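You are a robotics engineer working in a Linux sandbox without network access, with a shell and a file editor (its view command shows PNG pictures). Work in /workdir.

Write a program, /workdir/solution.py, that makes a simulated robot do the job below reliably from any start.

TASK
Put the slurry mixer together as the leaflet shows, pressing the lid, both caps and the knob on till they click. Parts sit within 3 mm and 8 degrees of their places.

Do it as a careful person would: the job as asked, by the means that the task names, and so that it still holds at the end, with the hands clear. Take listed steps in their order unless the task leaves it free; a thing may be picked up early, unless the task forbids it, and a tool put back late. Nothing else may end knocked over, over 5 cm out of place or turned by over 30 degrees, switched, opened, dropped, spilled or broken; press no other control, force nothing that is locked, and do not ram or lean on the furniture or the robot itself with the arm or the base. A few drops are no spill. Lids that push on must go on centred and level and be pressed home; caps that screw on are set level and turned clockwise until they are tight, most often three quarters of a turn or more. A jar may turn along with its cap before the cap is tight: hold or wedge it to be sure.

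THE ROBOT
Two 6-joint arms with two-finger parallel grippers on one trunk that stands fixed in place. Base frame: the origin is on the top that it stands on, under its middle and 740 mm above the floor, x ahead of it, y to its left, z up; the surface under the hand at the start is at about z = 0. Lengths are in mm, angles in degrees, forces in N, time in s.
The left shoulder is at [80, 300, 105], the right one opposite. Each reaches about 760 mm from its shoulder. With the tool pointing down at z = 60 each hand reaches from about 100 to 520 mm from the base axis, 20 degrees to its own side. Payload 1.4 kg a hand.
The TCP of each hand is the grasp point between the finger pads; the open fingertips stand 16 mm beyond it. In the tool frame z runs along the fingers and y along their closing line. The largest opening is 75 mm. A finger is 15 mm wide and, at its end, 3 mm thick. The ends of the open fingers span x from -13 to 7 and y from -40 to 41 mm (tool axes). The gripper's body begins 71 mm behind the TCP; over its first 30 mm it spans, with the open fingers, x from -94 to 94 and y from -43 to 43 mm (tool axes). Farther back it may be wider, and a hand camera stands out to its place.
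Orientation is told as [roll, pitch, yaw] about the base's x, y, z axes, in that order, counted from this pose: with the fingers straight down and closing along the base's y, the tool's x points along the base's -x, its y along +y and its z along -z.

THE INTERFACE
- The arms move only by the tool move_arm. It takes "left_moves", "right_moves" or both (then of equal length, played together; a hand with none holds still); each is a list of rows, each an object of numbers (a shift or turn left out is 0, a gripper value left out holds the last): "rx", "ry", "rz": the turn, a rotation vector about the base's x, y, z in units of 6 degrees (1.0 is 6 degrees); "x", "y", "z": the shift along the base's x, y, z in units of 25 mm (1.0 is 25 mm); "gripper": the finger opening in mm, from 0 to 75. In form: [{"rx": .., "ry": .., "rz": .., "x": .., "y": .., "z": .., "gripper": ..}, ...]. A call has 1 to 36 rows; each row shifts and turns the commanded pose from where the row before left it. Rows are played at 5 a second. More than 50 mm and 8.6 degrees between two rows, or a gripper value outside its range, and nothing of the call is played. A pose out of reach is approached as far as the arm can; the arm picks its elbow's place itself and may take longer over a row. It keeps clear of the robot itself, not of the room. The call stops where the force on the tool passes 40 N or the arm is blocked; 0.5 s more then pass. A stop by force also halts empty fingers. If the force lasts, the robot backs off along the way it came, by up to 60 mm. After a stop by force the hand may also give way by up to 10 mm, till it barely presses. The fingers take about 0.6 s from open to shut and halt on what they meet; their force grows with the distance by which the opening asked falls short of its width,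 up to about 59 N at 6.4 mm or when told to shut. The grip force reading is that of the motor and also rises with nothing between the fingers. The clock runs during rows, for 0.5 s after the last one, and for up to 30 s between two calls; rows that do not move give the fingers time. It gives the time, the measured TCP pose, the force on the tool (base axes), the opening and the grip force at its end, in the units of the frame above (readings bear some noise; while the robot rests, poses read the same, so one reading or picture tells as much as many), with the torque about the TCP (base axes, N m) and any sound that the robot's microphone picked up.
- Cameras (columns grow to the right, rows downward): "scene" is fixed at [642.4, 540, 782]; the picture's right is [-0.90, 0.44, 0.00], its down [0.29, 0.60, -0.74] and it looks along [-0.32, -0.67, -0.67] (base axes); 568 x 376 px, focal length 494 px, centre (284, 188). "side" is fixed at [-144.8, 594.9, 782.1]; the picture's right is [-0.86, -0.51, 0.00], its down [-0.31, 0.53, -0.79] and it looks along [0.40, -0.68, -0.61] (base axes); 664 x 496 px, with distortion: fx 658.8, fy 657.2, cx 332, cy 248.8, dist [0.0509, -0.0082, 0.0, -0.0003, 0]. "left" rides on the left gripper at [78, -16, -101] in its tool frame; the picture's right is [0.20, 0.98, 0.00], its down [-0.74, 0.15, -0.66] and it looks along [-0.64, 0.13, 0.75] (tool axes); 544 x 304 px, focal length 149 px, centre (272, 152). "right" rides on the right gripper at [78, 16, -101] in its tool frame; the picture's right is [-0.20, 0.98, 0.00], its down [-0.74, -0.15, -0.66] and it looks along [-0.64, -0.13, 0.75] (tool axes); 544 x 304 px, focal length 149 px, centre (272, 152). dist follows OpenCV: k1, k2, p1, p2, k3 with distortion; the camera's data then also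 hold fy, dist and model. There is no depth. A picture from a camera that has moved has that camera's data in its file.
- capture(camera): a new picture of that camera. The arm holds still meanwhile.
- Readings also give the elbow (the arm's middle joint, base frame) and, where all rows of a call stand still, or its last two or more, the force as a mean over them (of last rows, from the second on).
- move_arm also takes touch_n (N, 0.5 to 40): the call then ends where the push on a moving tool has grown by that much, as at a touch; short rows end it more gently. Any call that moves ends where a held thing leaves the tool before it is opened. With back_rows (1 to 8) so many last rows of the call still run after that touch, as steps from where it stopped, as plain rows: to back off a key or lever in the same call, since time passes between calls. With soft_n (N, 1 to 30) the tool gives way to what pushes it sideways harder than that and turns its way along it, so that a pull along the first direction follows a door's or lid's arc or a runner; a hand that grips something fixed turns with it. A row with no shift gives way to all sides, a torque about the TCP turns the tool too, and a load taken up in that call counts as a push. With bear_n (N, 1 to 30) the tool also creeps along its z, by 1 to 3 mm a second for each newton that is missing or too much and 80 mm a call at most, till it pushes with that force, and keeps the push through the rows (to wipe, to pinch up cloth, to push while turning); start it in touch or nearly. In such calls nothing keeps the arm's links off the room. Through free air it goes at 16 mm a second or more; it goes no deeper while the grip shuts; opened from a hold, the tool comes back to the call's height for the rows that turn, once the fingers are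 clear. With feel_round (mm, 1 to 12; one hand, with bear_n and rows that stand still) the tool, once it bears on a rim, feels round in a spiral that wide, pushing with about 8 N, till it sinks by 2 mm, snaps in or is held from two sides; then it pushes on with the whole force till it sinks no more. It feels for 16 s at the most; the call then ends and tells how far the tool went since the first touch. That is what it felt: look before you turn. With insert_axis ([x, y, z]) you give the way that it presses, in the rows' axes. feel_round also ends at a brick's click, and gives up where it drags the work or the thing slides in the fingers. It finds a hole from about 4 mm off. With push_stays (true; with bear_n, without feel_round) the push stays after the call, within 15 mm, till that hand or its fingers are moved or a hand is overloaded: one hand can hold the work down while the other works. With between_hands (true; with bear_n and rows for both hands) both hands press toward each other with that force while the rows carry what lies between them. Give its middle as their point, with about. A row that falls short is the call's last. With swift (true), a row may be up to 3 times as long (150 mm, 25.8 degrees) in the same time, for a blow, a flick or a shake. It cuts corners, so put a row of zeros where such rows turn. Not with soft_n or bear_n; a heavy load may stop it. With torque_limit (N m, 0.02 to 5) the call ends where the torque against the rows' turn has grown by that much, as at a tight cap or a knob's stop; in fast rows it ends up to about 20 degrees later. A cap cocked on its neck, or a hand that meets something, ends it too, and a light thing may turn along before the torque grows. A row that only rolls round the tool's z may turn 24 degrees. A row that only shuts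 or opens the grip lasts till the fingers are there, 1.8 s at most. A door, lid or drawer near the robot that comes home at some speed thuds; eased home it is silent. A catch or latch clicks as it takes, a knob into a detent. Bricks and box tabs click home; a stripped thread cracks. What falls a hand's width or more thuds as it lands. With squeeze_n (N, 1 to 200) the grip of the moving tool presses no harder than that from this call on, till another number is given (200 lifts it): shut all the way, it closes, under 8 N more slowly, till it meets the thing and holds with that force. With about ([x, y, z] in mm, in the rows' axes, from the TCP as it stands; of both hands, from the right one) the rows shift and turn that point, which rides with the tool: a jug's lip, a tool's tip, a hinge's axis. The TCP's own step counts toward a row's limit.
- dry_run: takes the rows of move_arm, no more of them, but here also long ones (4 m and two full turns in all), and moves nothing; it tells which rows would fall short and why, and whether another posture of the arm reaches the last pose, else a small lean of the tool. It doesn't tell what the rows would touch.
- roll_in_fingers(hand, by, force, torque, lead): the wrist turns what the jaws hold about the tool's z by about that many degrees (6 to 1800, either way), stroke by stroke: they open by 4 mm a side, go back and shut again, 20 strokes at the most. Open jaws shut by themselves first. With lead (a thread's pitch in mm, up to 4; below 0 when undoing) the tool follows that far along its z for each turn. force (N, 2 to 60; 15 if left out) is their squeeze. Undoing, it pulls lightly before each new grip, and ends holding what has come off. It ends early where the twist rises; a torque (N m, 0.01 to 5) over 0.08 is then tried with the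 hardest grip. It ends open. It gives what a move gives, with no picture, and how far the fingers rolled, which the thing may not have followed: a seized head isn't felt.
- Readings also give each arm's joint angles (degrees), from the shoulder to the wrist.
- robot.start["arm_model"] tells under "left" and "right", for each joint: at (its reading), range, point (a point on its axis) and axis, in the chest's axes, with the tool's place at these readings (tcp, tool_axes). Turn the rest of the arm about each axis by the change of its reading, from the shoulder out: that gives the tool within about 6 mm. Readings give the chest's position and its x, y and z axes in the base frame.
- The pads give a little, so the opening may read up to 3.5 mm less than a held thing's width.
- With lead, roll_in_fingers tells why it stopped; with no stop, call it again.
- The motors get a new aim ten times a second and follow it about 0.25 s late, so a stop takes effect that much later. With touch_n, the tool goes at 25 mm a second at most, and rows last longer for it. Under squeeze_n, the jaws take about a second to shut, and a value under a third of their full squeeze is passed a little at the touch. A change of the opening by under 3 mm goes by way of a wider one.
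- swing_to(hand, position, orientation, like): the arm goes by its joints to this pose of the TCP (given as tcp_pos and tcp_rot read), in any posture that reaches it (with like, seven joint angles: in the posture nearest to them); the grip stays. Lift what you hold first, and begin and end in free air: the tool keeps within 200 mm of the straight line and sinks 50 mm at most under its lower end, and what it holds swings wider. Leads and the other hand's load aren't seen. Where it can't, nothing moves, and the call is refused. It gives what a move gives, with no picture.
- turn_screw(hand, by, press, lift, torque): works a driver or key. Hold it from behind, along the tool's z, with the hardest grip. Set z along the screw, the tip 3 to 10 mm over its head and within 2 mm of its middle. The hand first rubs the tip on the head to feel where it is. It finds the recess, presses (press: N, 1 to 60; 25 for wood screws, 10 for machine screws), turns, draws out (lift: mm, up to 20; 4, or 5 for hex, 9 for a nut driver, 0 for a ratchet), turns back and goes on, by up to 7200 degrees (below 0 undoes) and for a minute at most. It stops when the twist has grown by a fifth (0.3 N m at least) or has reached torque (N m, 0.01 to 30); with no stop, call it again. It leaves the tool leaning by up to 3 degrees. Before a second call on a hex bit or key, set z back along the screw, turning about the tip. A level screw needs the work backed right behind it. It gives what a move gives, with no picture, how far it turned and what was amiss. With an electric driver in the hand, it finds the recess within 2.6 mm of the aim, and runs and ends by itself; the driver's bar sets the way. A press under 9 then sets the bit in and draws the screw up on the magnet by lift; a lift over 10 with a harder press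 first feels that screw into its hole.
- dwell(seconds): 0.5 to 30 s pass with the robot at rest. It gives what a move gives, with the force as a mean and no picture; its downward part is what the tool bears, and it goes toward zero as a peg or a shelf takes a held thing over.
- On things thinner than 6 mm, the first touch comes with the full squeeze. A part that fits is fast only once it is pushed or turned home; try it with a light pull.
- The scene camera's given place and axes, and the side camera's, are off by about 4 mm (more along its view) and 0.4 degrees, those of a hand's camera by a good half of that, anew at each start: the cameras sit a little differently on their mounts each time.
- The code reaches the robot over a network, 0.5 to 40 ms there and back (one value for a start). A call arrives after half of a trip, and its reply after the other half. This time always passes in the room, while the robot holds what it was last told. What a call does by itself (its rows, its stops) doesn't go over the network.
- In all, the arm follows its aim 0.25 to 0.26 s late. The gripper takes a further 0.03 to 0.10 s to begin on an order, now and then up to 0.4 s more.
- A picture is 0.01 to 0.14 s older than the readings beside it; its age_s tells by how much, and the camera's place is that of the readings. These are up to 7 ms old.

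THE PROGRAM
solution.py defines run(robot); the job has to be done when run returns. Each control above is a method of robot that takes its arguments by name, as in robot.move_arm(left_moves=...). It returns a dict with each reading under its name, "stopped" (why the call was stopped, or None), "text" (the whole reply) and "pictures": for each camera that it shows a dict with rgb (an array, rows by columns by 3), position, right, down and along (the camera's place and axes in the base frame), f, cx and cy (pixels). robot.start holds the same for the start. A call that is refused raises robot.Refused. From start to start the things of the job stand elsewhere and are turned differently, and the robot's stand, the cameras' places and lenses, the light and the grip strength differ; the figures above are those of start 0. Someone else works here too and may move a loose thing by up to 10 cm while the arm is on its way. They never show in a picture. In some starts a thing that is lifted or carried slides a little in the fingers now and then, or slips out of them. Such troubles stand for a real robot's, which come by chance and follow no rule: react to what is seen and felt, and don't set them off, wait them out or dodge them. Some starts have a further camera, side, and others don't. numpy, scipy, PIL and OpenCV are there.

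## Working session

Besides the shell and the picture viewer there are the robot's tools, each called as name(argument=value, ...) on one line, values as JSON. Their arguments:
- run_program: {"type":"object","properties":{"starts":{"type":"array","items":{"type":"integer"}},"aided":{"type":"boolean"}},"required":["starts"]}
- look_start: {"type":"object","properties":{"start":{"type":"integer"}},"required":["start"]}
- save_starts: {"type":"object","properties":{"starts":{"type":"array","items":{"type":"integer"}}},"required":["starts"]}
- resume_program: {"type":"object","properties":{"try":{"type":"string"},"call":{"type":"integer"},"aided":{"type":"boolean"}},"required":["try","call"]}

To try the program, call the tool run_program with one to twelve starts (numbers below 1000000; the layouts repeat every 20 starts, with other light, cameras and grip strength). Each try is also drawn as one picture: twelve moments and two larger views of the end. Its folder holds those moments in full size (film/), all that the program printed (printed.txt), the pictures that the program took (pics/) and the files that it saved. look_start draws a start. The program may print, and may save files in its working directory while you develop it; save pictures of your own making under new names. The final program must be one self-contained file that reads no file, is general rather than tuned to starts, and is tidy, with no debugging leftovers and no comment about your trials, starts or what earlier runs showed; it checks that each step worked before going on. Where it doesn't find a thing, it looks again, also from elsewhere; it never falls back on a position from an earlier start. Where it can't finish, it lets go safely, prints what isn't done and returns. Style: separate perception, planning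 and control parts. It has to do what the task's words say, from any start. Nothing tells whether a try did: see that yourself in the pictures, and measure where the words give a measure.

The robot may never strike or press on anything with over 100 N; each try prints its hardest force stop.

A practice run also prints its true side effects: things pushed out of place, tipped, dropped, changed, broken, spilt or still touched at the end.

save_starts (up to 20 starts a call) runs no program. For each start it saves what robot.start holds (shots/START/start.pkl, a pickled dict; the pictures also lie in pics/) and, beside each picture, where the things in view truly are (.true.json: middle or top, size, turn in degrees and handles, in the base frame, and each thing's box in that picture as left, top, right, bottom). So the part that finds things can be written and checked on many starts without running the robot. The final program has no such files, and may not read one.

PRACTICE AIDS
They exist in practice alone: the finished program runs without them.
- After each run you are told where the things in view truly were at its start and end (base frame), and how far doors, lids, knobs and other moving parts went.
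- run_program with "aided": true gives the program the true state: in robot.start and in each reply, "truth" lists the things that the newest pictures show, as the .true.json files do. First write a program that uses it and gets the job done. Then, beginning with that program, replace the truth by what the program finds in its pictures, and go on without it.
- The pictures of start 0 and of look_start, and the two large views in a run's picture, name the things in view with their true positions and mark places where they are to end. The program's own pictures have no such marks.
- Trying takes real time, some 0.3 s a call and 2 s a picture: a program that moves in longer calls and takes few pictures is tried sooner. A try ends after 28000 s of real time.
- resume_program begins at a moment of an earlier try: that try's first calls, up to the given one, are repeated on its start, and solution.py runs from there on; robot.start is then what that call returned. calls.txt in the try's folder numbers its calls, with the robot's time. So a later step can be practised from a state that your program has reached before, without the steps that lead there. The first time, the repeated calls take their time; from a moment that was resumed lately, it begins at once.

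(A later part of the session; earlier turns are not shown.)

```bash
cd /workdir && cat m/c_build.py m/d_view.py
```

```text
# ======================================================================
# Models: the robot
# ======================================================================

JOINTS = [0, 1, 3, 4, 5, 6]     # the readings list a seventh joint that these arms do not have
# Cuts through a finger in the tool's frame: z, least x, greatest x, thickness.
FINGER = np.array([(15, -4, 5, 2.5), (-8, -24, 7, 7), (-36, -46, 7, 18), (-50, -63, 7, 23),
                   (-63, -76, 7, 23)], float)


def hand_shape(opening):
    """What a hand hides from a camera."""
    hand = Shape()
    for side, cuts in itertools.product((1, -1), (FINGER[:2], FINGER[1:])):
        hand.solid([(x, side * (opening / 2 + y), z)
                    for z, back, front, thick in cuts for x in (back, front) for y in (0, thick)])
    hand.solid(list(itertools.product((-94, 6), (-43, 43), (-92, -63))))
    return hand.prism(30 * heading(np.arange(0, 360, 30)) - (44, 0, 0), -140, -92)


def hand_balls(opening, lens):
    """Balls (x, y, z, radius) in the tool's frame that fill a hand and its camera."""
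    balls = []
    for z in (14, 10, 5, -1, -8, -17, -27, -39, -53):
        back, front, thick = (np.interp(-z, -FINGER[:, 0], FINGER[:, k]) for k in (1, 2, 3))
        r = max(thick / 2, 2)
        for x, side in itertools.product(np.linspace(back + r, front - r, 5), (1, -1)):
            balls.append((x, side * (opening / 2 + r), z, r + 0.3))
    balls += [(x, y, -77, 17) for x in (-80, -56, -32, -8) for y in (-30, 0, 30)]
    balls += [(-44, 0, z, 32) for z in (-110, -140, -175)]
    camera = lens + (7, 0, -8)
    balls += [(*(camera + share * ((-44, 0, -128) - camera)), 8) for share in (0.2, 0.35, 0.5, 0.65)]
    return np.array(balls + [(*camera, 18)], float)


class Kinematics:
    """An arm as its motors see it. Joint angles and poses may come in stacks."""

    SQUARE = np.array([0, 0, 90, 90, 90, 0.0])      # upper arm upright, forearm level, fingers down

    def __init__(self, start, side):
        model, chest = start["arm_model"][side], np.round(start["chest position"])
        self.limits = np.array(model["range"], float)[JOINTS]
        self.zero = np.array(model["at"])[JOINTS]
        self.points = np.array(model["point"])[JOINTS] + chest
        self.axes = unit(np.array(model["axis"])[JOINTS])
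        square = self.links(self.SQUARE)
        self.zero = self.SQUARE
        self.tool = pose(apply(square[5], model["tcp"] + chest), FINGERS_DOWN)
        self.axes = np.array([link[:3, :3] @ axis for link, axis in zip(square, self.axes)]).round()
        self.points = np.array([apply(link, point) for link, point in zip(square, self.points)]).round()
        self.points[4:] = (*self.points[3, :2], self.points[4, 2])
        self.foot = self.points[0] * (1, 1, 0)

    def links(self, q):
        """How each of the six links has moved from the reference posture."""
        turns = rot((np.asarray(q, float) - self.zero)[..., None] * self.axes)
        links = pose(self.points - np.einsum("...jab,jb->...ja", turns, self.points), turns)
        for j in range(1, 6):
            links[..., j, :, :] = links[..., j - 1, :, :] @ links[..., j, :, :]
        return links

    def forward(self, q):
        return self.links(q)[..., 5, :, :] @ self.tool

    def backward(self, tool):
        """Joint angles with the elbow up; not a number where the pose is out of reach."""
        shoulder, elbow, fore, wrist = self.points[1:5] - self.foot
        at = apply(tool, apply(inverse(self.tool), self.points[4])) - self.foot
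        swing = bearing(at)
        m = rot(np.multiply.outer(-swing, UP)) @ tool[..., :3, :3] @ FINGERS_DOWN
        pitch = np.arctan2(m[..., 0, 2], m[..., 2, 2])
        lean, roll = -np.arcsin(m[..., 1, 2].clip(-1, 1)), np.arctan2(m[..., 1, 0], m[..., 1, 1])
        out = norm(at[..., :2], axis=-1) - shoulder[0] + norm(fore - wrist) * np.sin(pitch)
        up = at[..., 2] - shoulder[2] + norm(fore - wrist) * np.cos(pitch)
        a, b, c = norm(elbow - shoulder), norm(fore - elbow), np.hypot(out, up)
        with np.errstate(invalid="ignore"):
            lift = np.arctan2(out, up) - np.arccos((a * a + c * c - b * b) / (2 * a * c))
            bend = np.arccos((c * c - a * a - b * b) / (2 * a * b)) - np.arccos((fore - elbow)[2] / b)
        turns = np.stack([np.radians(swing), lift, bend, pitch - lift - bend, lean, roll], -1)
        return self.zero + np.degrees(turns) * self.axes.sum(1)

    def room(self, q):
        """Degrees to the nearest joint limit."""
        room = np.minimum(q - self.limits[:, 0], self.limits[:, 1] - q).min(-1)
        return np.nan_to_num(room, nan=-99.0)

    def loads(self, q):
        """The links' weight on shoulder, elbow and wrist, in units of about that on a level forearm."""
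        pitch = np.radians(np.cumsum((q - self.SQUARE)[..., 1:4], -1))
        hand = -0.4 * np.sin(pitch[..., 2])
        fore = hand + np.cos(pitch[..., 1] - 0.24)
        return np.stack([fore + 1.6 * np.sin(pitch[..., 0]), fore, hand], -1)

    def levers(self, q, point):
        """How a point that rides on the hand moves with each joint, in mm per radian."""
        links = self.links(q)
        return np.array([np.cross(link[:3, :3] @ axis, point - apply(link, at))
                         for link, axis, at in zip(links, self.axes, self.points)])


class Unknown:
    """Numbers to be estimated, each expected within its sigma of zero."""

    def __init__(self, sigma):
        self.sigma = np.maximum(np.array(sigma, float), 1e-3)
        self.value = np.zeros(len(self.sigma))


class ArmModel:
    """Where an arm truly is, given its readings and what pictures have told of their errors."""

    def __init__(self, start, side):
        self.side = side
        self.kinematics = Kinematics(start, side)
        self.base_error = Unknown([7, 7, 7, 1.3, 1.3, 1.3])
        self.joint_error = Unknown([1.5] * 6)
        self.sag = Unknown([0.5] * 3)
        self.mount_error = Unknown([2, 2, 2, 0.3, 0.3, 0.3])
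        self.errors = [self.base_error, self.joint_error, self.sag, self.mount_error]
        self.posture = None
        self.read(start)
        self.mount = inverse(self.kinematics.forward(self.q)) @ camera_pose(start["pictures"][side])

    @property
    def q(self):
        return self.posture.q

    @property
    def opening(self):
        return self.posture.opening

    def read(self, reply):
        turn = Rotation.from_euler("xyz", reply[self.side + "_tcp_rot"], degrees=True).as_matrix()
        q = self.kinematics.backward(pose(reply[self.side + "_tcp_pos"], turn @ FINGERS_DOWN))
        self.posture = Posture(self, q, reply[self.side + "_gripper_width"])

    def read_picture(self, picture):
        q = self.kinematics.backward(camera_pose(picture) @ inverse(self.mount))
        self.posture = Posture(self, q, self.opening)

    def frame(self):
        return self.posture.frame()

    def unknowns(self):
        return self.posture.unknowns()

    def _base(self):
        foot = pose(self.kinematics.foot)
        return foot @ twist(self.base_error.value) @ inverse(foot)

    def _slip(self, q):
        """True minus read joint angles: a fixed part, and the give under the links' weight."""
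        slip = np.zeros(np.shape(q)) + self.joint_error.value
        slip[..., 1:4] += self.kinematics.loads(q) * (1, 1, 3) * self.sag.value
        return slip

    def links(self, q):
        return self._base() @ self.kinematics.links(q + self._slip(q))

    def pose_at(self, q):
        return self.links(q)[..., 5, :, :] @ self.kinematics.tool

    def joints_for(self, tool):
        q = self.kinematics.backward(inverse(self._base()) @ tool)
        return q - self._slip(q - self._slip(q))


class Posture:
    """A hand at one moment. The joints have some play that the readings do not show."""

    def __init__(self, arm, q, opening):
        self.arm, self.q, self.opening = arm, q, opening
        self.play = Unknown([0.15, 0.04, 0.05, 0.1, 0.15, 0.1])

    def frame(self):
        return self.arm.pose_at(self.q + self.play.value)

    def unknowns(self):
        return self.arm.errors + [self.play]


def camera_pose(picture):
    axes = np.array([picture[k] for k in ("right", "down", "along")], float).T
    return pose(picture["position"], Rotation.from_matrix(axes).as_matrix())


# ======================================================================
# Perception: pictures, and fitting shapes to their edges
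# ======================================================================

WORK_AREA = np.array([(30.0, -520.0), (570.0, 230.0)])      # corners of the table part that is searched


class Thing:
    """A part and its pose: origin, then a small unknown shift, then the way it lies there."""

    def __init__(self, kind):
        self.kind, self.shape = kind, kind.shape
        self.put(np.eye(4), np.zeros(6))

    def put(self, origin, sigma, parent=None, lie=np.eye(4)):
        self.origin, self.shift, self.parent, self.lie = origin, Unknown(sigma), parent, lie
        return self

    def loosen(self, sigma):
        """Take the present estimate as the expected pose, from which it may have moved by sigma."""
        return self.put(self.origin @ twist(self.shift.value), sigma, self.parent, self.lie)

    def local(self, shift=None):
        return self.origin @ twist(self.shift.value if shift is None else shift) @ self.lie

    def frame(self, shift=None):
        return self.parent.frame() @ self.local(shift) if self.parent else self.local(shift)

    def unknowns(self):
        return [self.shift] + (self.parent.unknowns() if self.parent else [])

    @property
    def position(self):
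        return self.frame()[:3, 3]


def on_table(shift, turn):
    return [shift, shift, 0, 0, 0, turn]


def sample(image, uv):
    """Bilinear samples of an image at an array of pixel places; zero outside it."""
    if not uv.size:
        return np.zeros(uv.shape[:-1] + image.shape[2:], np.float32)
    flat = np.ascontiguousarray(uv, np.float32).reshape(-1, uv.shape[-2], 2)
    return cv2.remap(image, flat, None, cv2.INTER_LINEAR).reshape(uv.shape[:-1] + image.shape[2:])


def slopes(rgb):
    smooth = cv2.GaussianBlur(rgb, (0, 0), 0.5)
    return cv2.Scharr(smooth, cv2.CV_32F, 1, 0) / 32, cv2.Scharr(smooth, cv2.CV_32F, 0, 1) / 32


def grain_of(slope_x, slope_y, faint):
    """Edge directions as double-angle vectors: of length one on clear edges, zero on plain ground."""
    mean = np.full((1, 3), 1 / 3)
    xx, yy, xy = (cv2.transform(p, mean) for p in (slope_x ** 2, slope_y ** 2, slope_x * slope_y))
    return np.dstack([xx - yy, 2 * xy]) / (xx + yy + faint ** 2)[..., None]


def doubled(normals):
    x, y = normals[..., 0], normals[..., 1]
    return np.stack([x * x - y * y, 2 * x * y], -1)


class View:
    """One picture of a hand's camera."""

    def __init__(self, arm, picture, other_arm):
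        self.arm, self.posture = arm, arm.posture
        self.hands = [(hand_shape(a.opening), a.posture) for a in (arm, other_arm)]
        self.rgb = np.asarray(picture["rgb"]).astype(np.float32)
        self.size = np.array(self.rgb.shape[1::-1])
        self.focal = picture["f"]
        self.centre = np.array([picture["cx"], picture["cy"]]) - 0.5
        self.slope_x, self.slope_y = slopes(self.rgb)
        self.grain = grain_of(self.slope_x, self.slope_y, 5.0)
        self.open = self._beside_hand()
        self.hsv = cv2.cvtColor(self.rgb / self._table_colour(), cv2.COLOR_RGB2HSV)

    def _beside_hand(self):
        mask = np.ones(self.rgb.shape[:2], np.float32)
        for *_, corners in self.hands[0][0].solids:
            uv = self.project(apply(self.posture.frame(), corners)).clip(-9999, 9999)
            cv2.fillConvexPoly(mask, cv2.convexHull(uv.astype(np.int32)), 0.0)
        return cv2.erode(mask, np.ones((7, 7)), borderValue=0)

    def _table_colour(self):
        spots = np.stack(np.meshgrid(*np.linspace(*WORK_AREA, 60)[8:-8].T, 0), -1).reshape(-1, 3)
        uv = self.project(spots)
        colours = sample(self.rgb, uv[sample(self.open, uv) > 0.99])
        if len(colours) < 50:
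            colours = self.rgb[self.open > 0][::50]
        greyest = np.argsort(np.ptp(colours, axis=1) / (colours.max(1) + 1))[:len(colours) * 3 // 4]
        return np.median(colours[greyest], 0).clip(1)

    def frame(self):
        return self.posture.frame() @ self.arm.mount @ twist(self.arm.mount_error.value)

    def unknowns(self):
        return self.posture.unknowns()

    def pixels(self, points):
        """Pixel places of points that are given in the camera's frame."""
        return points[..., :2] / np.maximum(points[..., 2:], 0.01) * self.focal + self.centre

    def project(self, points):
        return self.pixels(apply(inverse(self.frame()), points))

    def on_level(self, uv, z):
        """Where the rays of pixels meet a level plane, and how far off that is along the view."""
        camera = self.frame()
        rays = np.c_[(uv - self.centre) / self.focal, np.ones(len(uv))] @ camera[:3, :3].T
        depth = (z - camera[2, 3]) / np.minimum(rays[:, 2], -1e-6)
        return camera[:3, 3] + rays * depth[:, None], depth

    def painted(self, paint):
        low, high = zip(*paint)
        return cv2.inRange(self.hsv, np.array(low, float), np.array(high, float)).astype(np.float32) / 255

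    def shows(self, points, things=()):
        """Which points are in the picture and not behind a hand or one of these things."""
        camera = self.frame()
        uv = self.pixels(apply(inverse(camera), points))
        shown = np.all((uv > 3) & (uv < self.size - 4), -1)
        for shape, link, margin in [(t.shape, t, -0.35) for t in things] + [(*h, 1.0) for h in self.hands]:
            if shown.any():
                into = inverse(link.frame())
                shown[shown] = ~shape.hides(apply(into, points[shown]), apply(into, camera[:3, 3]), margin)
        return shown

    def outline(self, thing, others=()):
        """A thing's visible edge points, in its own frame, and their normals in the picture."""
        frame = thing.frame()
        seen = inverse(self.frame()) @ frame
        eye = inverse(seen)[:3, 3]
        points, along, keep = thing.shape.edges_from(eye)
        keep &= abs(np.sum(along * unit(points - eye), 1)) < 0.99
        near = [t for t in others if t is not thing and norm((t.position - frame[:3, 3])[:2]) < 130]
        keep[keep] = self.shows(apply(frame, points[keep]), [thing] + near)
        points, along = points[keep], along[keep]
        step = self.pixels(apply(seen, points + 0.1 * along)) - self.pixels(apply(seen, points))
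        return points, unit(step[:, ::-1] * [1, -1])

    def nearest_edges(self, uv, normals, reach):
        """For each point, the likeliest edge along its normal, and how clear that edge is."""
        steps = np.arange(-reach - 0.5, reach + 0.51, 0.5)
        across = normals[:, None]
        at = uv[:, None] + steps[:, None] * across
        slope = sample(self.slope_x, at) * across[..., :1] + sample(self.slope_y, at) * across[..., 1:]
        profile = cv2.GaussianBlur(np.sqrt(np.mean(slope ** 2, -1)), (3, 1), 0.8)
        before, middle, after = profile[:, :-2], profile[:, 1:-1], profile[:, 2:]
        peaks = (middle > before) & (middle >= after)
        merit = peaks * np.sqrt(middle) * np.exp(-0.5 * (steps[1:-1] / (0.7 * reach)) ** 2)
        best = (np.arange(len(uv)), merit.argmax(1))
        bend = np.minimum(before[best] + after[best] - 2 * middle[best], -1e-6)
        offset = steps[1:-1][best[1]] + 0.25 * np.clip((before[best] - after[best]) / bend, -1, 1)
        strength = middle[best] * peaks[best]
        return uv + offset[:, None] * normals, strength ** 2 / (strength ** 2 + 5.0 ** 2)

    def detail(self, points):
        """Pixels per millimetre at these points."""
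        return self.focal / apply(inverse(self.frame()), points)[..., 2].clip(100)


# Points of a thing, and the pixels at which they were seen. Only the distance along the normal counts.
Sighting = namedtuple("Sighting", "view thing points pixels normals weights")


def sensitivity(link, free):
    """How a thing or a camera moves (shift and turn about the base's origin) per sigma of each unknown."""
    back, own, columns = inverse(link.frame()), link.unknowns(), []
    for unknown in free:
        for k, sigma in enumerate(unknown.sigma):
            moved = np.eye(4)
            if unknown in own:
                unknown.value[k] += 1e-3 * sigma
                moved = link.frame() @ back
                unknown.value[k] -= 1e-3 * sigma
            columns.append([*moved[:3, 3], moved[2, 1], moved[0, 2], moved[1, 0]])
    return np.array(columns).T / 1e-3


def solve(sightings, free, tolerance):
    """Robust least squares: set the free unknowns so that the sightings agree."""
    links = {link for s in sightings for link in (s.view, s.thing)}
    moves = {link: sensitivity(link, free) for link in links}
    for _ in range(4):
        frames = {link: link.frame() for link in links}
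        pull = -np.concatenate([u.value / u.sigma for u in free])
        stiffness = np.eye(len(pull))
        for s in sightings:
            points = apply(frames[s.thing], s.points)
            seen = apply(inverse(frames[s.view]), points)
            miss = np.sum((s.pixels - s.view.pixels(seen)) * s.normals, 1)
            rows = np.c_[s.normals, -np.sum(s.normals * seen[:, :2], 1) / seen[:, 2]]
            rows = rows * s.view.focal / seen[:, 2:] @ frames[s.view][:3, :3].T
            rows = np.c_[rows, np.cross(points, rows)]
            weighted = rows.T * s.weights / (1 + (miss / tolerance) ** 2) ** 2
            relative = moves[s.thing] - moves[s.view]
            stiffness += relative.T @ (weighted @ rows) @ relative
            pull += relative.T @ (weighted @ miss)
        step = np.linalg.solve(stiffness, pull)
        for unknown, part in zip(free, np.split(step, np.cumsum([len(u.sigma) for u in free]))):
            unknown.value += part * unknown.sigma


def adjust(views, things, free, others=(), reaches=(2.5, 2.0, 1.5)):
    """Draw the outlines of things onto the edges in the pictures."""
    for reach in reaches:
        sightings = []
        for view, thing in itertools.product(views, things):
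            points, normals = view.outline(thing, {*things, *others})
            if len(points) >= 5:
                placed = apply(thing.frame(), points)
                pixels, clear = view.nearest_edges(view.project(placed), normals, reach)
                weights = 4 * clear * view.detail(placed).clip(max=1) ** 2
                sightings.append(Sighting(view, thing, points, pixels, normals, weights))
        solve(sightings, free, reach / 2.5)


def edge_match(views, thing, outlines, shifts):
    """How well a thing's outlines lie on edges, for a stack of shifts: from 0 (chance) to 1."""
    frames, total, count = thing.frame(shifts), 0.0, 3.0
    for view, (points, normals) in zip(views, outlines):
        if len(points):
            weights = view.detail(apply(frames[0], points)) ** 2
            grain = sample(view.grain, view.pixels(apply(inverse(view.frame()) @ frames, points)))
            total = total + grain.reshape(len(frames), -1) @ (doubled(normals) * weights[:, None]).ravel()
            count += weights.sum()
    return np.zeros(len(frames)) + total / count


def paint_match(views, thing, shifts, others=()):
    """The share of a thing's core that shows its paint, for a stack of shifts."""
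    cores, total, count = apply(thing.frame(shifts), thing.kind.core), 0.0, 0.05
    for view in views:
        weights = view.shows(cores[0], [t for t in others if t is not thing]) * view.detail(cores[0]) ** 2
        if weights.any():
            total = total + sample(view.painted(thing.kind.paint), view.project(cores)) @ weights
            count += weights.sum()
    return np.zeros(len(cores)) + total / count


def likeness(views, thing, others=(), shifts=None):
    """How much the pictures look as if the thing were there."""
    stack = thing.shift.value[None] if shifts is None else shifts
    edges = edge_match(views, thing, [view.outline(thing, others) for view in views], stack)
    scores = edges * (0.25 + 0.75 * np.minimum(paint_match(views, thing, stack, others) / 0.7, 1))
    return scores[0] if shifts is None else scores


def search(views, thing, others=(), count=400):
    """Try poses all over the thing's uncertainty, closing in on the likeliest."""
    random = np.random.default_rng(0)
    shift = thing.shift
    best = np.array([shift.value, np.zeros(6)])
    for spread in (1.0, 0.5, 0.25, 0.1):
        tries = best[random.integers(len(best), size=count)]
        tries = np.r_[best, tries + random.normal(size=(count, 6)) * shift.sigma * spread]
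        scores = likeness(views, thing, others, tries) - 0.004 * np.sum((tries / shift.sigma) ** 2, 1)
        best = tries[np.argsort(-scores)[:8]]
        shift.value = best[0].copy()


def fit(views, thing, others=(), count=400):
    """Find a thing near where it is expected, and tell how well it then matches."""
    search(views, thing, others, count)
    adjust(views, [thing], [thing.shift], others, (2.0, 1.5))
    return likeness(views, thing, others)
```

```bash
cd /workdir && cat m/e_find.py m/f_scene.py
```

```text
# ======================================================================
# Perception: finding things on the table
# ======================================================================

def patches(view, kind):
    """Pixel and rough place of each patch of colour that could be this part."""
    _, _, boxes, middles = cv2.connectedComponentsWithStats(view.painted(kind.paint).astype(np.uint8))
    places, depths = view.on_level(middles, kind.core[0, 2])
    width = 2 * kind.shape.tubes[0][3]
    for (x, y, w, h, area), uv, place, depth in list(zip(boxes, middles, places, depths))[1:]:
        whole = view.open[y:y + h, x:x + w].min() > 0
        size = np.sqrt(area * depth / norm(place - view.frame()[:3, 3])) * depth / view.focal / width
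        if whole and 0.55 < size < 1.1 + kind.height / 80 and np.all((place[:2] > WORK_AREA[0]) & (place[:2] < WORK_AREA[1])):
            yield uv, place


def calibrate_roughly(views):
    """Take the largest errors out of the arm models, with the brightly coloured parts as marks."""
    marks, candidates = [], {}
    for kind in (LID, KNOB, SPOUT_CAP, SPACER):
        found = [(view, uv, place) for view in views for uv, place in patches(view, kind)]
        if len(found) >= 3:
            places = np.array([place for *_, place in found])
            closeness = np.exp(-(cdist(places, places) / 30) ** 2)
            crowd = [sum(other is view and norm(p - place) < 100 for other, _, p in found)
                     for view, _, place in found]
            middle = places[np.argmax(closeness @ (1 / np.array(crowd) ** 2))]
            marks.append(Thing(kind).put(pose(middle), [30, 30, 1, 0, 0, 0]))
            candidates[marks[-1]] = found
    free = [mark.shift for mark in marks] + [e for arm in {v.arm: 0 for v in views} for e in arm.errors]
    for tolerance in (20, 10, 5, 3, 2):
        sightings = []
        for mark, view in itertools.product(marks, views):
            pixels = [uv for seen_in, uv, _ in candidates[mark] if seen_in is view]
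            if pixels:
                uv = min(pixels, key=lambda p: norm(p - view.project(mark.position)))
                weight = 0.3 if mark.kind is LID else 1.0
                sightings.append(Sighting(view, mark, np.zeros((2, 3)), uv, np.eye(2), weight))
        solve(sightings, free, tolerance)


class Sweep:
    """Many pictures laid onto level planes. Edges that truly lie at a plane's height add up there."""

    CELL = 1.5
    RIM = 110       # cells of padding, enough for the longest part

    def __init__(self, views, area=WORK_AREA):
        self.views, self.corner = views, area[0]
        xs, ys = (np.arange(low, high, self.CELL) for low, high in area.T)
        self.grid = np.stack(np.meshgrid(xs, ys, 0.0), -1)[:, :, 0].astype(np.float32)
        self.layers = {}

    def layer(self, z):
        if z not in self.layers:
            total, count = 0.0, 0.03
            for view in self.views:
                seen = cv2.transform(self.grid, (inverse(view.frame()) @ pose(z * UP))[:3])
                uv = view.pixels(seen).astype(np.float32)
                weight = sample(view.open, uv) * (view.focal / seen[..., 2].clip(150)) ** 2
                total = total + grain_of(*slopes(sample(view.rgb, uv)), 4.0) * weight[..., None]
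                count = count + weight[..., None]
            rim = (self.RIM, self.RIM)
            self.layers[z] = np.pad((total / count).astype(np.float32), (rim, rim, (0, 0)))
        return self.layers[z]

    def match(self, shape, frame):
        """For every cell, how well the level edges of a shape match when it is moved there."""
        eye = apply(inverse(frame), 1e4 * UP)
        points, along, keep = shape.edges_from(eye)
        points, along = apply(frame, points), along @ frame[:3, :3].T
        keep = np.flatnonzero(keep & (abs(along[:, 2]) < 0.5))
        rows, columns = self.grid.shape[:2]
        total = np.zeros((rows, columns), np.float32)
        for point, direction in zip(points[keep], -doubled(unit(along[keep, :2]))):
            x, y = np.round(point[:2] / self.CELL).astype(int) + self.RIM
            layer = self.layer(1 + 2.25 * round((point[2] - 1) / 2.25))
            total += cv2.transform(layer[y:y + rows, x:x + columns], direction[None])
        return total / len(keep)

    def guesses(self, kind, lie, count):
        """The likeliest poses for a part that lies this way."""
        period = kind.period if abs(lie[2, 2]) > 0.99 else 360
        yaws = np.arange(0, max(period, 1), 3.0 if kind is SHAFT else 6.0)
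        scores = np.array([self.match(kind.shape, upright((0, 0, 0), yaw) @ lie) for yaw in yaws])
        best = scores.max(0)
        peaks = np.argwhere(best >= cv2.dilate(best, np.ones((7, 7))))
        for row, column in peaks[np.argsort(-best[tuple(peaks.T)])[:count]]:
            yield upright(self.grid[row, column], yaws[scores[:, row, column].argmax()])

    def find(self, kind, others, lies=(np.eye(4),)):
        """The best match for a part where none of the others is, and its likeness."""
        guesses = [Thing(kind).put(origin, on_table(1.5, 5), lie=lie)
                   for lie in lies for origin in self.guesses(kind, lie, 25)]
        guesses = [g for g in guesses if not any(overlap(g, other) for other in others)]
        guesses.sort(key=lambda g: -likeness(best_views(self.views, g, 4), g))
        results = [(fit(best_views(self.views, g, 6), g, others, 100), g) for g in guesses[:3]]
        return max(results, key=lambda result: result[0], default=(0.0, None))


def overlap(thing, other):
    core = apply(inverse(other.frame()) @ thing.frame(), thing.kind.core)
    return other.shape.distance(core).min() < 0


def best_views(views, thing, count):
    core = apply(thing.frame(), thing.kind.core)
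    return sorted(views, key=lambda v: -sample(v.open, v.project(core)) @ v.detail(core))[:count]


# ======================================================================
# Perception: keeping track of the scene
# ======================================================================

SEEN = 0.42                                     # the least likeness that counts as a find
IN_HAND = [1.2, 1.2, 1.2, 1.5, 1.5, 3.0]        # how well the pose of a held part is known


class Scene:
    """What is known of the arms and the things, kept up to date with the hands' cameras."""

    def __init__(self, robot):
        self.robot = robot
        self.left, self.right = (ArmModel(robot.start, side) for side in ("left", "right"))
        self.things = []
        self.fence = WORK_AREA[1, 0]        # the leaflet stands beyond the farthest part
        self.overview = []

    def other(self, arm):
        return self.left if arm is self.right else self.right

    def the(self, kind):
        return next(thing for thing in self.things if thing.kind is kind)

    def look(self, *arms):
        pictures = [self.robot.capture(camera=arm.side)["pictures"][arm.side] for arm in arms]
        for arm, picture in zip(arms, pictures):
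            arm.read_picture(picture)
        return [View(arm, picture, self.other(arm)) for arm, picture in zip(arms, pictures)]

    def calibrate(self, views, reaches):
        """Estimate the arms' errors and the poses of all things together."""
        free = self.left.errors + self.right.errors + [view.posture.play for view in views]
        adjust(views, self.things, free + [thing.shift for thing in self.things], reaches=reaches)

    def take_stock(self, views):
        """Find all parts in pictures from all round, and return the kinds that are missing."""
        self.overview, self.things = views, []
        calibrate_roughly(views)
        missing = [LID, KNOB, SPOUT_CAP, SPACER, STAND, BEATER, BEATER]
        for faint in ([], [JUG, SHAFT_CAP, BUSH, CRANK], []):
            sweep, missing = Sweep(views), missing + faint
            for kind in list(missing):
                score, thing = sweep.find(kind, self.things)
                _note('find', kind.name, float(score), thing.position)
                if score > SEEN:
                    self.things.append(thing.loosen(on_table(5, 10)))
                    missing.remove(kind)
            self.calibrate(views, (4, 3, 2, 1.5))
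            for thing in self.things:
                self.find_turn(best_views(views, thing, 8), thing)
        if not missing:
            shaft = Thing(SHAFT).put(pose(STAND.height * UP), [0.3, 0.3, 0, 1, 1, 10], self.the(STAND))
            self.things.append(shaft)
            self.find_turn(best_views(views, shaft, 10), shaft)
            self.fence = max(apply(t.frame(), t.shape.samples[:, :3])[:, 0].max() for t in self.things) + 12
        return missing

    def find_turn(self, views, thing):
        """Try a thing at all turns about its axis."""
        if thing.kind.period:
            origin, sigma = thing.loosen(thing.shift.sigma).origin, thing.shift.sigma
            turns = origin @ upright((0, 0, 0), np.arange(0, thing.kind.period, 5.0))
            best = max(turns, key=lambda turn: likeness(views, thing.put(turn, sigma, thing.parent)))
            adjust(views, [thing.put(best, sigma, thing.parent)], [thing.shift], self.things)

    def confirm(self, views, thing, sigma):
        """Fit a thing anew about where it was. If it is not there, leave it as it was and say so."""
        before = thing.loosen(thing.shift.sigma).shift
        for scale in (1, 3):
            thing.shift = Unknown(scale * np.array(sigma))
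            score = fit(views, thing, self.things)
            _note('confirm', thing.kind.name, float(score), thing.shift.value)
            if score > SEEN:
                thing.loosen(before.sigma)
                return True
        thing.shift = before
        return False

    def attach(self, thing, parent, sigma):
        thing.put(inverse(parent.frame()) @ thing.frame(), sigma, parent)

    def mixer(self):
        """The jug and all that has been put on it."""
        jug = self.the(JUG)
        return [thing for thing in self.things if jug.shift in thing.unknowns()]

    def held(self):
        return next((thing for thing in self.things if thing.parent is self.right), None)

    def watch(self):
        """Look at the mixer and the held part with both hands, and fit their poses."""
        views = self.look(self.left, self.right)
        things = self.mixer() + [self.held()] * bool(self.held())
        for thing in (self.the(JUG), *things[len(self.mixer()):]):
            thing.loosen(thing.shift.sigma)
        play = self.left.posture.play
        play.sigma *= 3
        for thing in things:
            if thing.kind is SHAFT or thing.parent is self.right:
                search(views, thing, self.things, 200)
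        adjust(views, things, [play] + [thing.shift for thing in things], self.things, (2.5, 2, 1.5, 1.5))
        _note('watch', play.value, *[f'{t.kind.name} {likeness(views, t, self.things):.2f} {t.shift.value}' for t in things if t.kind in (JUG, SHAFT, LID) or t.parent is self.right])
        _snap(views, things)
        return views
```

```bash
cd /workdir && cat m/g_plan.py m/h_control.py
```

```text
# ======================================================================
# Planning: free space, paths, grasps and viewpoints
# ======================================================================

MAST = Shape().bulk(50, 0, 85).bulk(16, 0, 2000)        # the camera post on the base's origin
PAD = np.array([-2.0, 0.0, 10.0])                       # where fingertips hold a part, in the tool's frame


def gap_to_bar(points, start, end):
    bar = (end - start)[..., None, :]
    points = points - start[..., None, :]
    share = (np.sum(points * bar, -1) / np.sum(bar * bar, -1)).clip(0, 1)
    return norm(points - share[..., None] * bar, axis=-1)


def arm_balls(arm, q, tool_balls):
    """Centres and radii of balls that fill the hand (these first) and the arm, for a stack of postures."""
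    links = arm.links(q)
    _, shoulder, elbow, fore, wrist, _ = arm.kinematics.points
    centres = np.concatenate([apply(links[:, 5] @ arm.kinematics.tool, tool_balls[:, :3]),
                              apply(links[:, 3], [wrist + (58, 0, 0)]),
                              apply(links[:, 2], np.linspace(fore, elbow + (50, 0, 60), 5)),
                              apply(links[:, 1], np.linspace(elbow, shoulder, 6))], 1)
    return centres, np.r_[tool_balls[:, 3], [42.0] * 12]


class Space:
    """The room that an arm has, with the things and the other arm where they now are."""

    def __init__(self, scene, arm, opening=None, ignore=(), other_at=None):
        self.arm, self.fence = arm, scene.fence
        other = scene.other(arm)
        self.hand = hand_balls(arm.opening if opening is None else opening, arm.mount[:3, 3])
        things = [t for t in scene.things if t not in ignore]
        self.obstacles = [(t.shape, inverse(t.frame())) for t in things if t.parent is not arm]
        loads = [np.pad(apply(t.local(), t.shape.samples[::3, :3]), ((0, 0), (0, 1)))
                 for t in things if t.parent is arm]
        self.balls = np.concatenate([self.hand, *loads])
        other_at = other.q[None] if other_at is None else other_at
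        centres, radii = arm_balls(other, other_at, hand_balls(other.opening, other.mount[:3, 3]))
        self.other = centres.reshape(-1, 3), np.tile(radii, len(other_at))

    def clearance(self, q):
        """Distance to the nearest thing, for a stack of postures; -99 where the robot itself is in the way."""
        result = np.full(len(q), -99.0)
        able = self.arm.kinematics.room(q) > 2.5
        if not able.any():
            return result
        centres, radii = arm_balls(self.arm, q[able], self.balls)
        hand, foot = centres[:, :len(self.hand)], self.arm.kinematics.foot
        body = np.minimum(gap_to_bar(hand, centres[:, -1], centres[:, -6]), gap_to_bar(hand, foot, foot + 110 * UP))
        robot = (body - self.hand[:, 3]).min(1) - 50
        robot = np.minimum(robot, (MAST.distance(centres) - radii).min(1) - 4)
        for k in np.flatnonzero(cdist(centres[:, 0], self.other[0]).min(1) < 300):
            apart = cdist(centres[k], self.other[0]) - radii[:, None] - self.other[1]
            robot[k] = min(robot[k], apart.min() - 22)
        centres, radii = centres[:, :-6], radii[:-6]
        gaps = [(self.fence - centres[..., 0]) * 0.87 + centres[..., 2] * 0.5,
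                np.where(radii > 5, centres[..., 2], centres[..., 2] * 2 + 25)]
        gaps += [shape.distance(apply(into, centres)) for shape, into in self.obstacles]
        result[able] = np.where(robot > 0, (np.min(gaps, 0) - radii).min(1), -99)
        return result

    def slack(self, path, margin):
        """By how much a path keeps more than the margin, which shrinks toward ends that are near things."""
        gaps = self.clearance(path)
        tips = self.arm.pose_at(path)[:, :3, 3]
        needs = [max(gaps[end], 0) - 2 + 0.15 * norm(tips - tips[end], axis=1) for end in (0, -1)]
        leaving = np.minimum.accumulate(gaps < 0) & (norm(tips - tips[0], axis=1) < 25)
        return np.min(gaps - np.minimum(np.min(needs, 0), margin), where=~leaving, initial=99)

    def paths(self, goal):
        """Free paths from where the arm is, the shortest first."""
        random, start = np.random.default_rng(0), self.arm.q
        lift = np.array([0, -0.25, -1, 0, 0, 0])
        routes = [[start, goal]]
        for a, b in itertools.product((0, 8, 16, 28, 42, 60), repeat=2):
            routes.append([start, start + a * lift, goal + b * lift, goal])
        for _ in range(120):
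            vias = [end + random.uniform(0, 60) * lift + random.normal(size=6) * (8, 10, 6, 12, 12, 25)
                    for end in (start, goal)]
            routes.append([start, *np.clip(vias, *(self.arm.kinematics.limits + (4, -4)).T), goal])
        routes.sort(key=lambda route: norm(np.diff(route, axis=0), axis=1).sum())
        for margin, route in itertools.product((28, 14), routes):
            legs = [np.linspace(a, b, int(norm((b - a) * (1, 1, 1, 0.7, 0.6, 0.4)) / 2) + 2)
                    for a, b in zip(route, route[1:])]
            path = np.concatenate(legs)
            if self.slack(np.r_[path[::5], path[-1:]], margin) > 0 and self.slack(path, margin) > 0:
                yield path


def grasps_of(kind):
    """Hand poses in a part's frame, and their yaws and tilts."""
    yaws, tilts = (a.ravel() for a in np.meshgrid(np.arange(0, 360, 7.5), np.arange(-25, 56, 5)))
    across = abs(wrap(yaws, 180))       # zero when the fingers close along the part's y
    if kind is SHAFT:
        keep = yaws % 90 == 0
    elif kind is BEATER:
        keep = abs(yaws % 90 - 45) <= 15
    elif kind is CRANK:
        keep = across <= 30
    else:
        keep = across >= 0
    frames = hand_pose((0, 0, 0), yaws[keep], tilts[keep]) @ pose(-PAD)
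    tips = apply(frames, [(FINGER[0, 1], 0, 16), (FINGER[0, 2], 0, 16)])[..., 2].min(1)
    return raised(frames, kind.waist[0] + 2.5 - tips), yaws[keep], tilts[keep]


def ease(space, frames, lifts):
    """How comfortably the hand can stand at each of these poses and at some heights above them."""
    arm, scores = space.arm, []
    for lift in lifts:
        q = arm.joints_for(raised(frames, lift))
        gap, room = space.clearance(q), arm.kinematics.room(q)
        strain = abs(np.nan_to_num(q[:, 4:] - (90, 0))) @ (0.06, 0.02)
        scores.append(np.where(gap > 1, 1.5 * gap.clip(max=12) + 0.6 * room.clip(max=12) - strain, -np.inf))
    return np.min(scores, 0)


def choose_grasp(scene, part, seat, lifts):
    """The hand's pose in the part's frame that suits both where the part is and where it is to go."""
    grasps, yaws, tilts = grasps_of(part.kind)
    space = Space(scene, scene.right, part.kind.waist[2] + 16, [part])
    pick = ease(space, part.frame() @ grasps, (0, 25, 50)) - 0.15 * abs(tilts - 25)
    place = ease(space, seat @ grasps, lifts)
    alike = (tilts[:, None] == tilts) & ((yaws[:, None] - yaws) % (part.kind.period or 7.5) == 0)
    scores = np.where(alike, pick[:, None] + place, -np.inf)
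    first, second = np.unravel_index(scores.argmax(), scores.shape)
    _note('grasp', part.kind.name, float(pick[first]), float(place[second]), 'tilt', tilts[first], scene.right.joints_for(part.frame() @ grasps[first]).round(), scene.right.joints_for(raised(seat @ grasps[second], lifts[0])).round())
    if not np.isfinite(scores[first, second]):
        return None
    return grasps[first], grasps[second]


def viewpoints(space, points, beside=None, distance=170):
    """Postures from which the hand's camera sees these points well, the best first.

    With `beside`, a camera's place, the view is wanted across that camera's line of sight.
    """
    arm, middle, random, count = space.arm, np.mean(points, 0), np.random.default_rng(0), 6000
    toward, dip = random.uniform(0, 360, count), random.uniform(*((15, 40) if beside is not None else (45, 75)), count)
    far = distance * random.uniform(0.9, 1.6, count)
    eyes = middle + far[:, None] * (np.outer(heading(dip)[:, 1], UP) - heading(toward) * heading(dip)[:, :1])
    frames = hand_pose(eyes, toward + random.uniform(-65, 65, count), random.uniform(-5, 45, count))
    frames = frames @ pose(-arm.mount[:3, 3])
    seen = apply(inverse(frames @ arm.mount), points)
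    right, down = np.moveaxis(seen[..., :2] / seen[..., 2:].clip(1), -1, 0)
    shown = np.all((abs(right) < 1.45) & (abs(down) < 0.85) & (down < 0.9 * abs(right) - 0.4), 1)
    q = arm.joints_for(frames)
    cost = far / distance + 0.002 * abs(q - arm.q).max(1)
    if beside is not None:
        cost += 0.01 * abs(abs(wrap(toward - bearing(middle - beside), 180)) - 75)
    picks = np.flatnonzero(shown & (arm.kinematics.room(q) > 4))
    picks = picks[np.argsort(cost[picks])]
    for first in range(0, len(picks), 30):
        batch = q[picks[first:first + 30]]
        yield from batch[(space.clearance(batch) > 25) & (arm.pose_at(batch)[:, 2, 3] > 85)]


# ======================================================================
# Control: moving an arm whose joints stick
# ======================================================================

class Arm:
    """Drives one arm along paths of joint angles.

    A joint only moves once its command leads it by a band of about a degree. The driver
    keeps track of the command, learns the bands and leads each joint by its own.
    """

    ROWS = 36
    ROW_KEYS = ("x", "y", "z", "rx", "ry", "rz")
    ROW_UNITS = np.array([25, 25, 25, 6, 6, 6.0])
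    STIFFNESS = np.array([80, 80, 80, 10, 10, 10]) * 1000.0     # N mm per radian

    def __init__(self, robot, model):
        self.robot, self.model, self.side = robot, model, model.side
        self.kinematics = model.kinematics
        self.aim = self.kinematics.forward(model.q)
        self.band = np.array([0.5, 1.2, 1.1, 1.15, 1.15, 0.85])
        self.middle = np.array([0.0, -0.15, -0.1, 0.0, 0.0, 0.0])
        self.reply = robot.start
        self.clicks = 0

    @property
    def command(self):
        return self.kinematics.backward(self.aim)

    def _bands(self, q):
        bands = np.zeros(np.shape(q)) + self.band
        bands[..., 1] *= 0.48 + 0.39 * abs(self.kinematics.loads(q)[..., 0])
        return bands

    def _rows(self, commands):
        """Rows that lead through these commands, rounded as the robot does, and the aim after each."""
        aim, rows, aims = self.aim, [], []
        for goal in self.kinematics.forward(np.clip(commands, *(self.kinematics.limits + (0.7, -0.7)).T)):
            pieces = int(max(norm(difference(aim, goal).reshape(2, 3), axis=1) / (45, 8))) + 1
            for left in range(pieces, 0, -1):
                step = difference(aim, goal) / left
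                step = np.r_[step[:3].round(1), step[3:].round(2)]
                aim = pose(aim[:3, 3] + step[:3], rot(step[3:]) @ aim[:3, :3])
                rows.append(dict(zip(self.ROW_KEYS, (step / self.ROW_UNITS).tolist())))
                aims.append(aim)
        return rows, aims

    def play(self, commands, opening=None, **options):
        rows, aims = self._rows(commands)
        if opening is not None:
            rows[0]["gripper"] = float(opening)
        for first in range(0, len(rows), self.ROWS):
            part = rows[first:first + self.ROWS]
            self.reply = self.robot.move_arm(**{self.side + "_moves": part}, **options)
            self.model.read(self.reply)
            self.aim = aims[first + len(part) - 1]
            self.clicks += bool(re.search("heard:.*(snap|click)", self.reply["text"]))
            if self.reply["stopped"] or "out of reach" in self.reply["text"]:
                self.aim = self.kinematics.forward(self.model.q)
                raise Setback(self.reply["stopped"] or f"the {self.side} arm fell short")

    def allows(self, path):
        """Whether the robot itself would let the arm take this path."""
        picks = np.linspace(0, len(path) - 1, min(len(path), self.ROWS)).round().astype(int)
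        poses = np.r_[[self.aim], self.kinematics.forward(path[picks])]
        rows = [dict(zip(self.ROW_KEYS, step))
                for step in (difference(poses[:-1], poses[1:]) / self.ROW_UNITS).tolist()]
        return "fall short" not in self.robot.dry_run(**{self.side + "_moves": rows})["text"]

    def glide(self, path, pace=22.0, opening=None, free=True):
        """Follow a path from where the arm is, by pace mm a row at most, gently at both ends."""
        path = np.array([self.model.q, *path])
        steps = difference(*(self.kinematics.forward(part) for part in (path[:-1], path[1:])))
        lengths = np.max([norm(steps[:, :3], axis=1), 4 * norm(steps[:, 3:], axis=1),
                          2 * abs(np.diff(path, axis=0)).max(1)], 0)
        way = np.r_[0, np.cumsum(lengths + 1e-9)]
        count = int(way[-1] / pace) + 5
        speeds = np.min([np.arange(1, count + 1) / 3, np.arange(count, 0, -1) / 5, np.ones(count)], 0)
        marks = np.r_[0, np.cumsum(speeds)] / speeds.sum() * way[-1]
        goals = np.array([np.interp(marks, way, joint) for joint in path.T]).T
        leads = np.clip(np.diff(goals, axis=0) / speeds[:, None] * speeds.sum() / 0.25, -1, 1)
        commands = list(goals[1:] + self.middle + leads * self._bands(goals[1:]))
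        self.play(commands + commands[-1:] * 3 + [path[-1] + self.middle], opening)
        telling = free & (abs(path[-1] - path[0]) > 1.5) & (abs(leads[-1]) == 1)
        short = telling * np.clip(path[-1] - self.model.q, -0.8, 0.8)
        self.middle += 0.15 * short
        self.band += 0.12 * short * leads[-1]

    def slide(self, frames, pace=6.0, opening=None, free=True):
        """Move the hand in straight lines through these poses."""
        frames = [self.model.frame(), *np.reshape(frames, (-1, 4, 4))]
        poses = np.concatenate([between(a, b, np.linspace(0, 1, 9)[1:]) for a, b in zip(frames, frames[1:])])
        path = self.model.joints_for(poses)
        if self.kinematics.room(path).min() < 1:
            raise Setback("the way is out of the arm's reach")
        self.glide(path, pace, opening, free)

    def settle(self, frame, within, tries=3):
        """Come to rest exactly at a pose close by, by shaking the joints about it less and less."""
        q = self.model.joints_for(frame)
        swings = np.linspace(1.6, 0.45, 32) * (-1) ** (np.arange(32) // 2)
        for _ in range(tries):
            if norm(difference(frame, self.model.frame())[:3] * (1, 1, 0.6)) < within:
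                break
            self.play(q + self.middle + np.outer([0, *swings, 0], self._bands(q) * (1.1, 1, -1, 1, 1, 1)))
            self.middle += 0.5 * np.clip(q - self.model.q, -1, 1)
            _note('  settle', difference(frame, self.model.frame()))

    def push(self, q, point, force, rows=6):
        """Bear on what the hand meets at posture q, with a force at this point."""
        goal = q + self.middle + np.degrees(self.kinematics.levers(q, point) @ force / self.STIFFNESS)
        self.play([*np.linspace(self.command, goal, rows + 1)[1:], *[goal] * 3])

    def grip(self, opening, force=200):
        self.play([self.command] * 4, opening, squeeze_n=force)
        return self.model.opening
```

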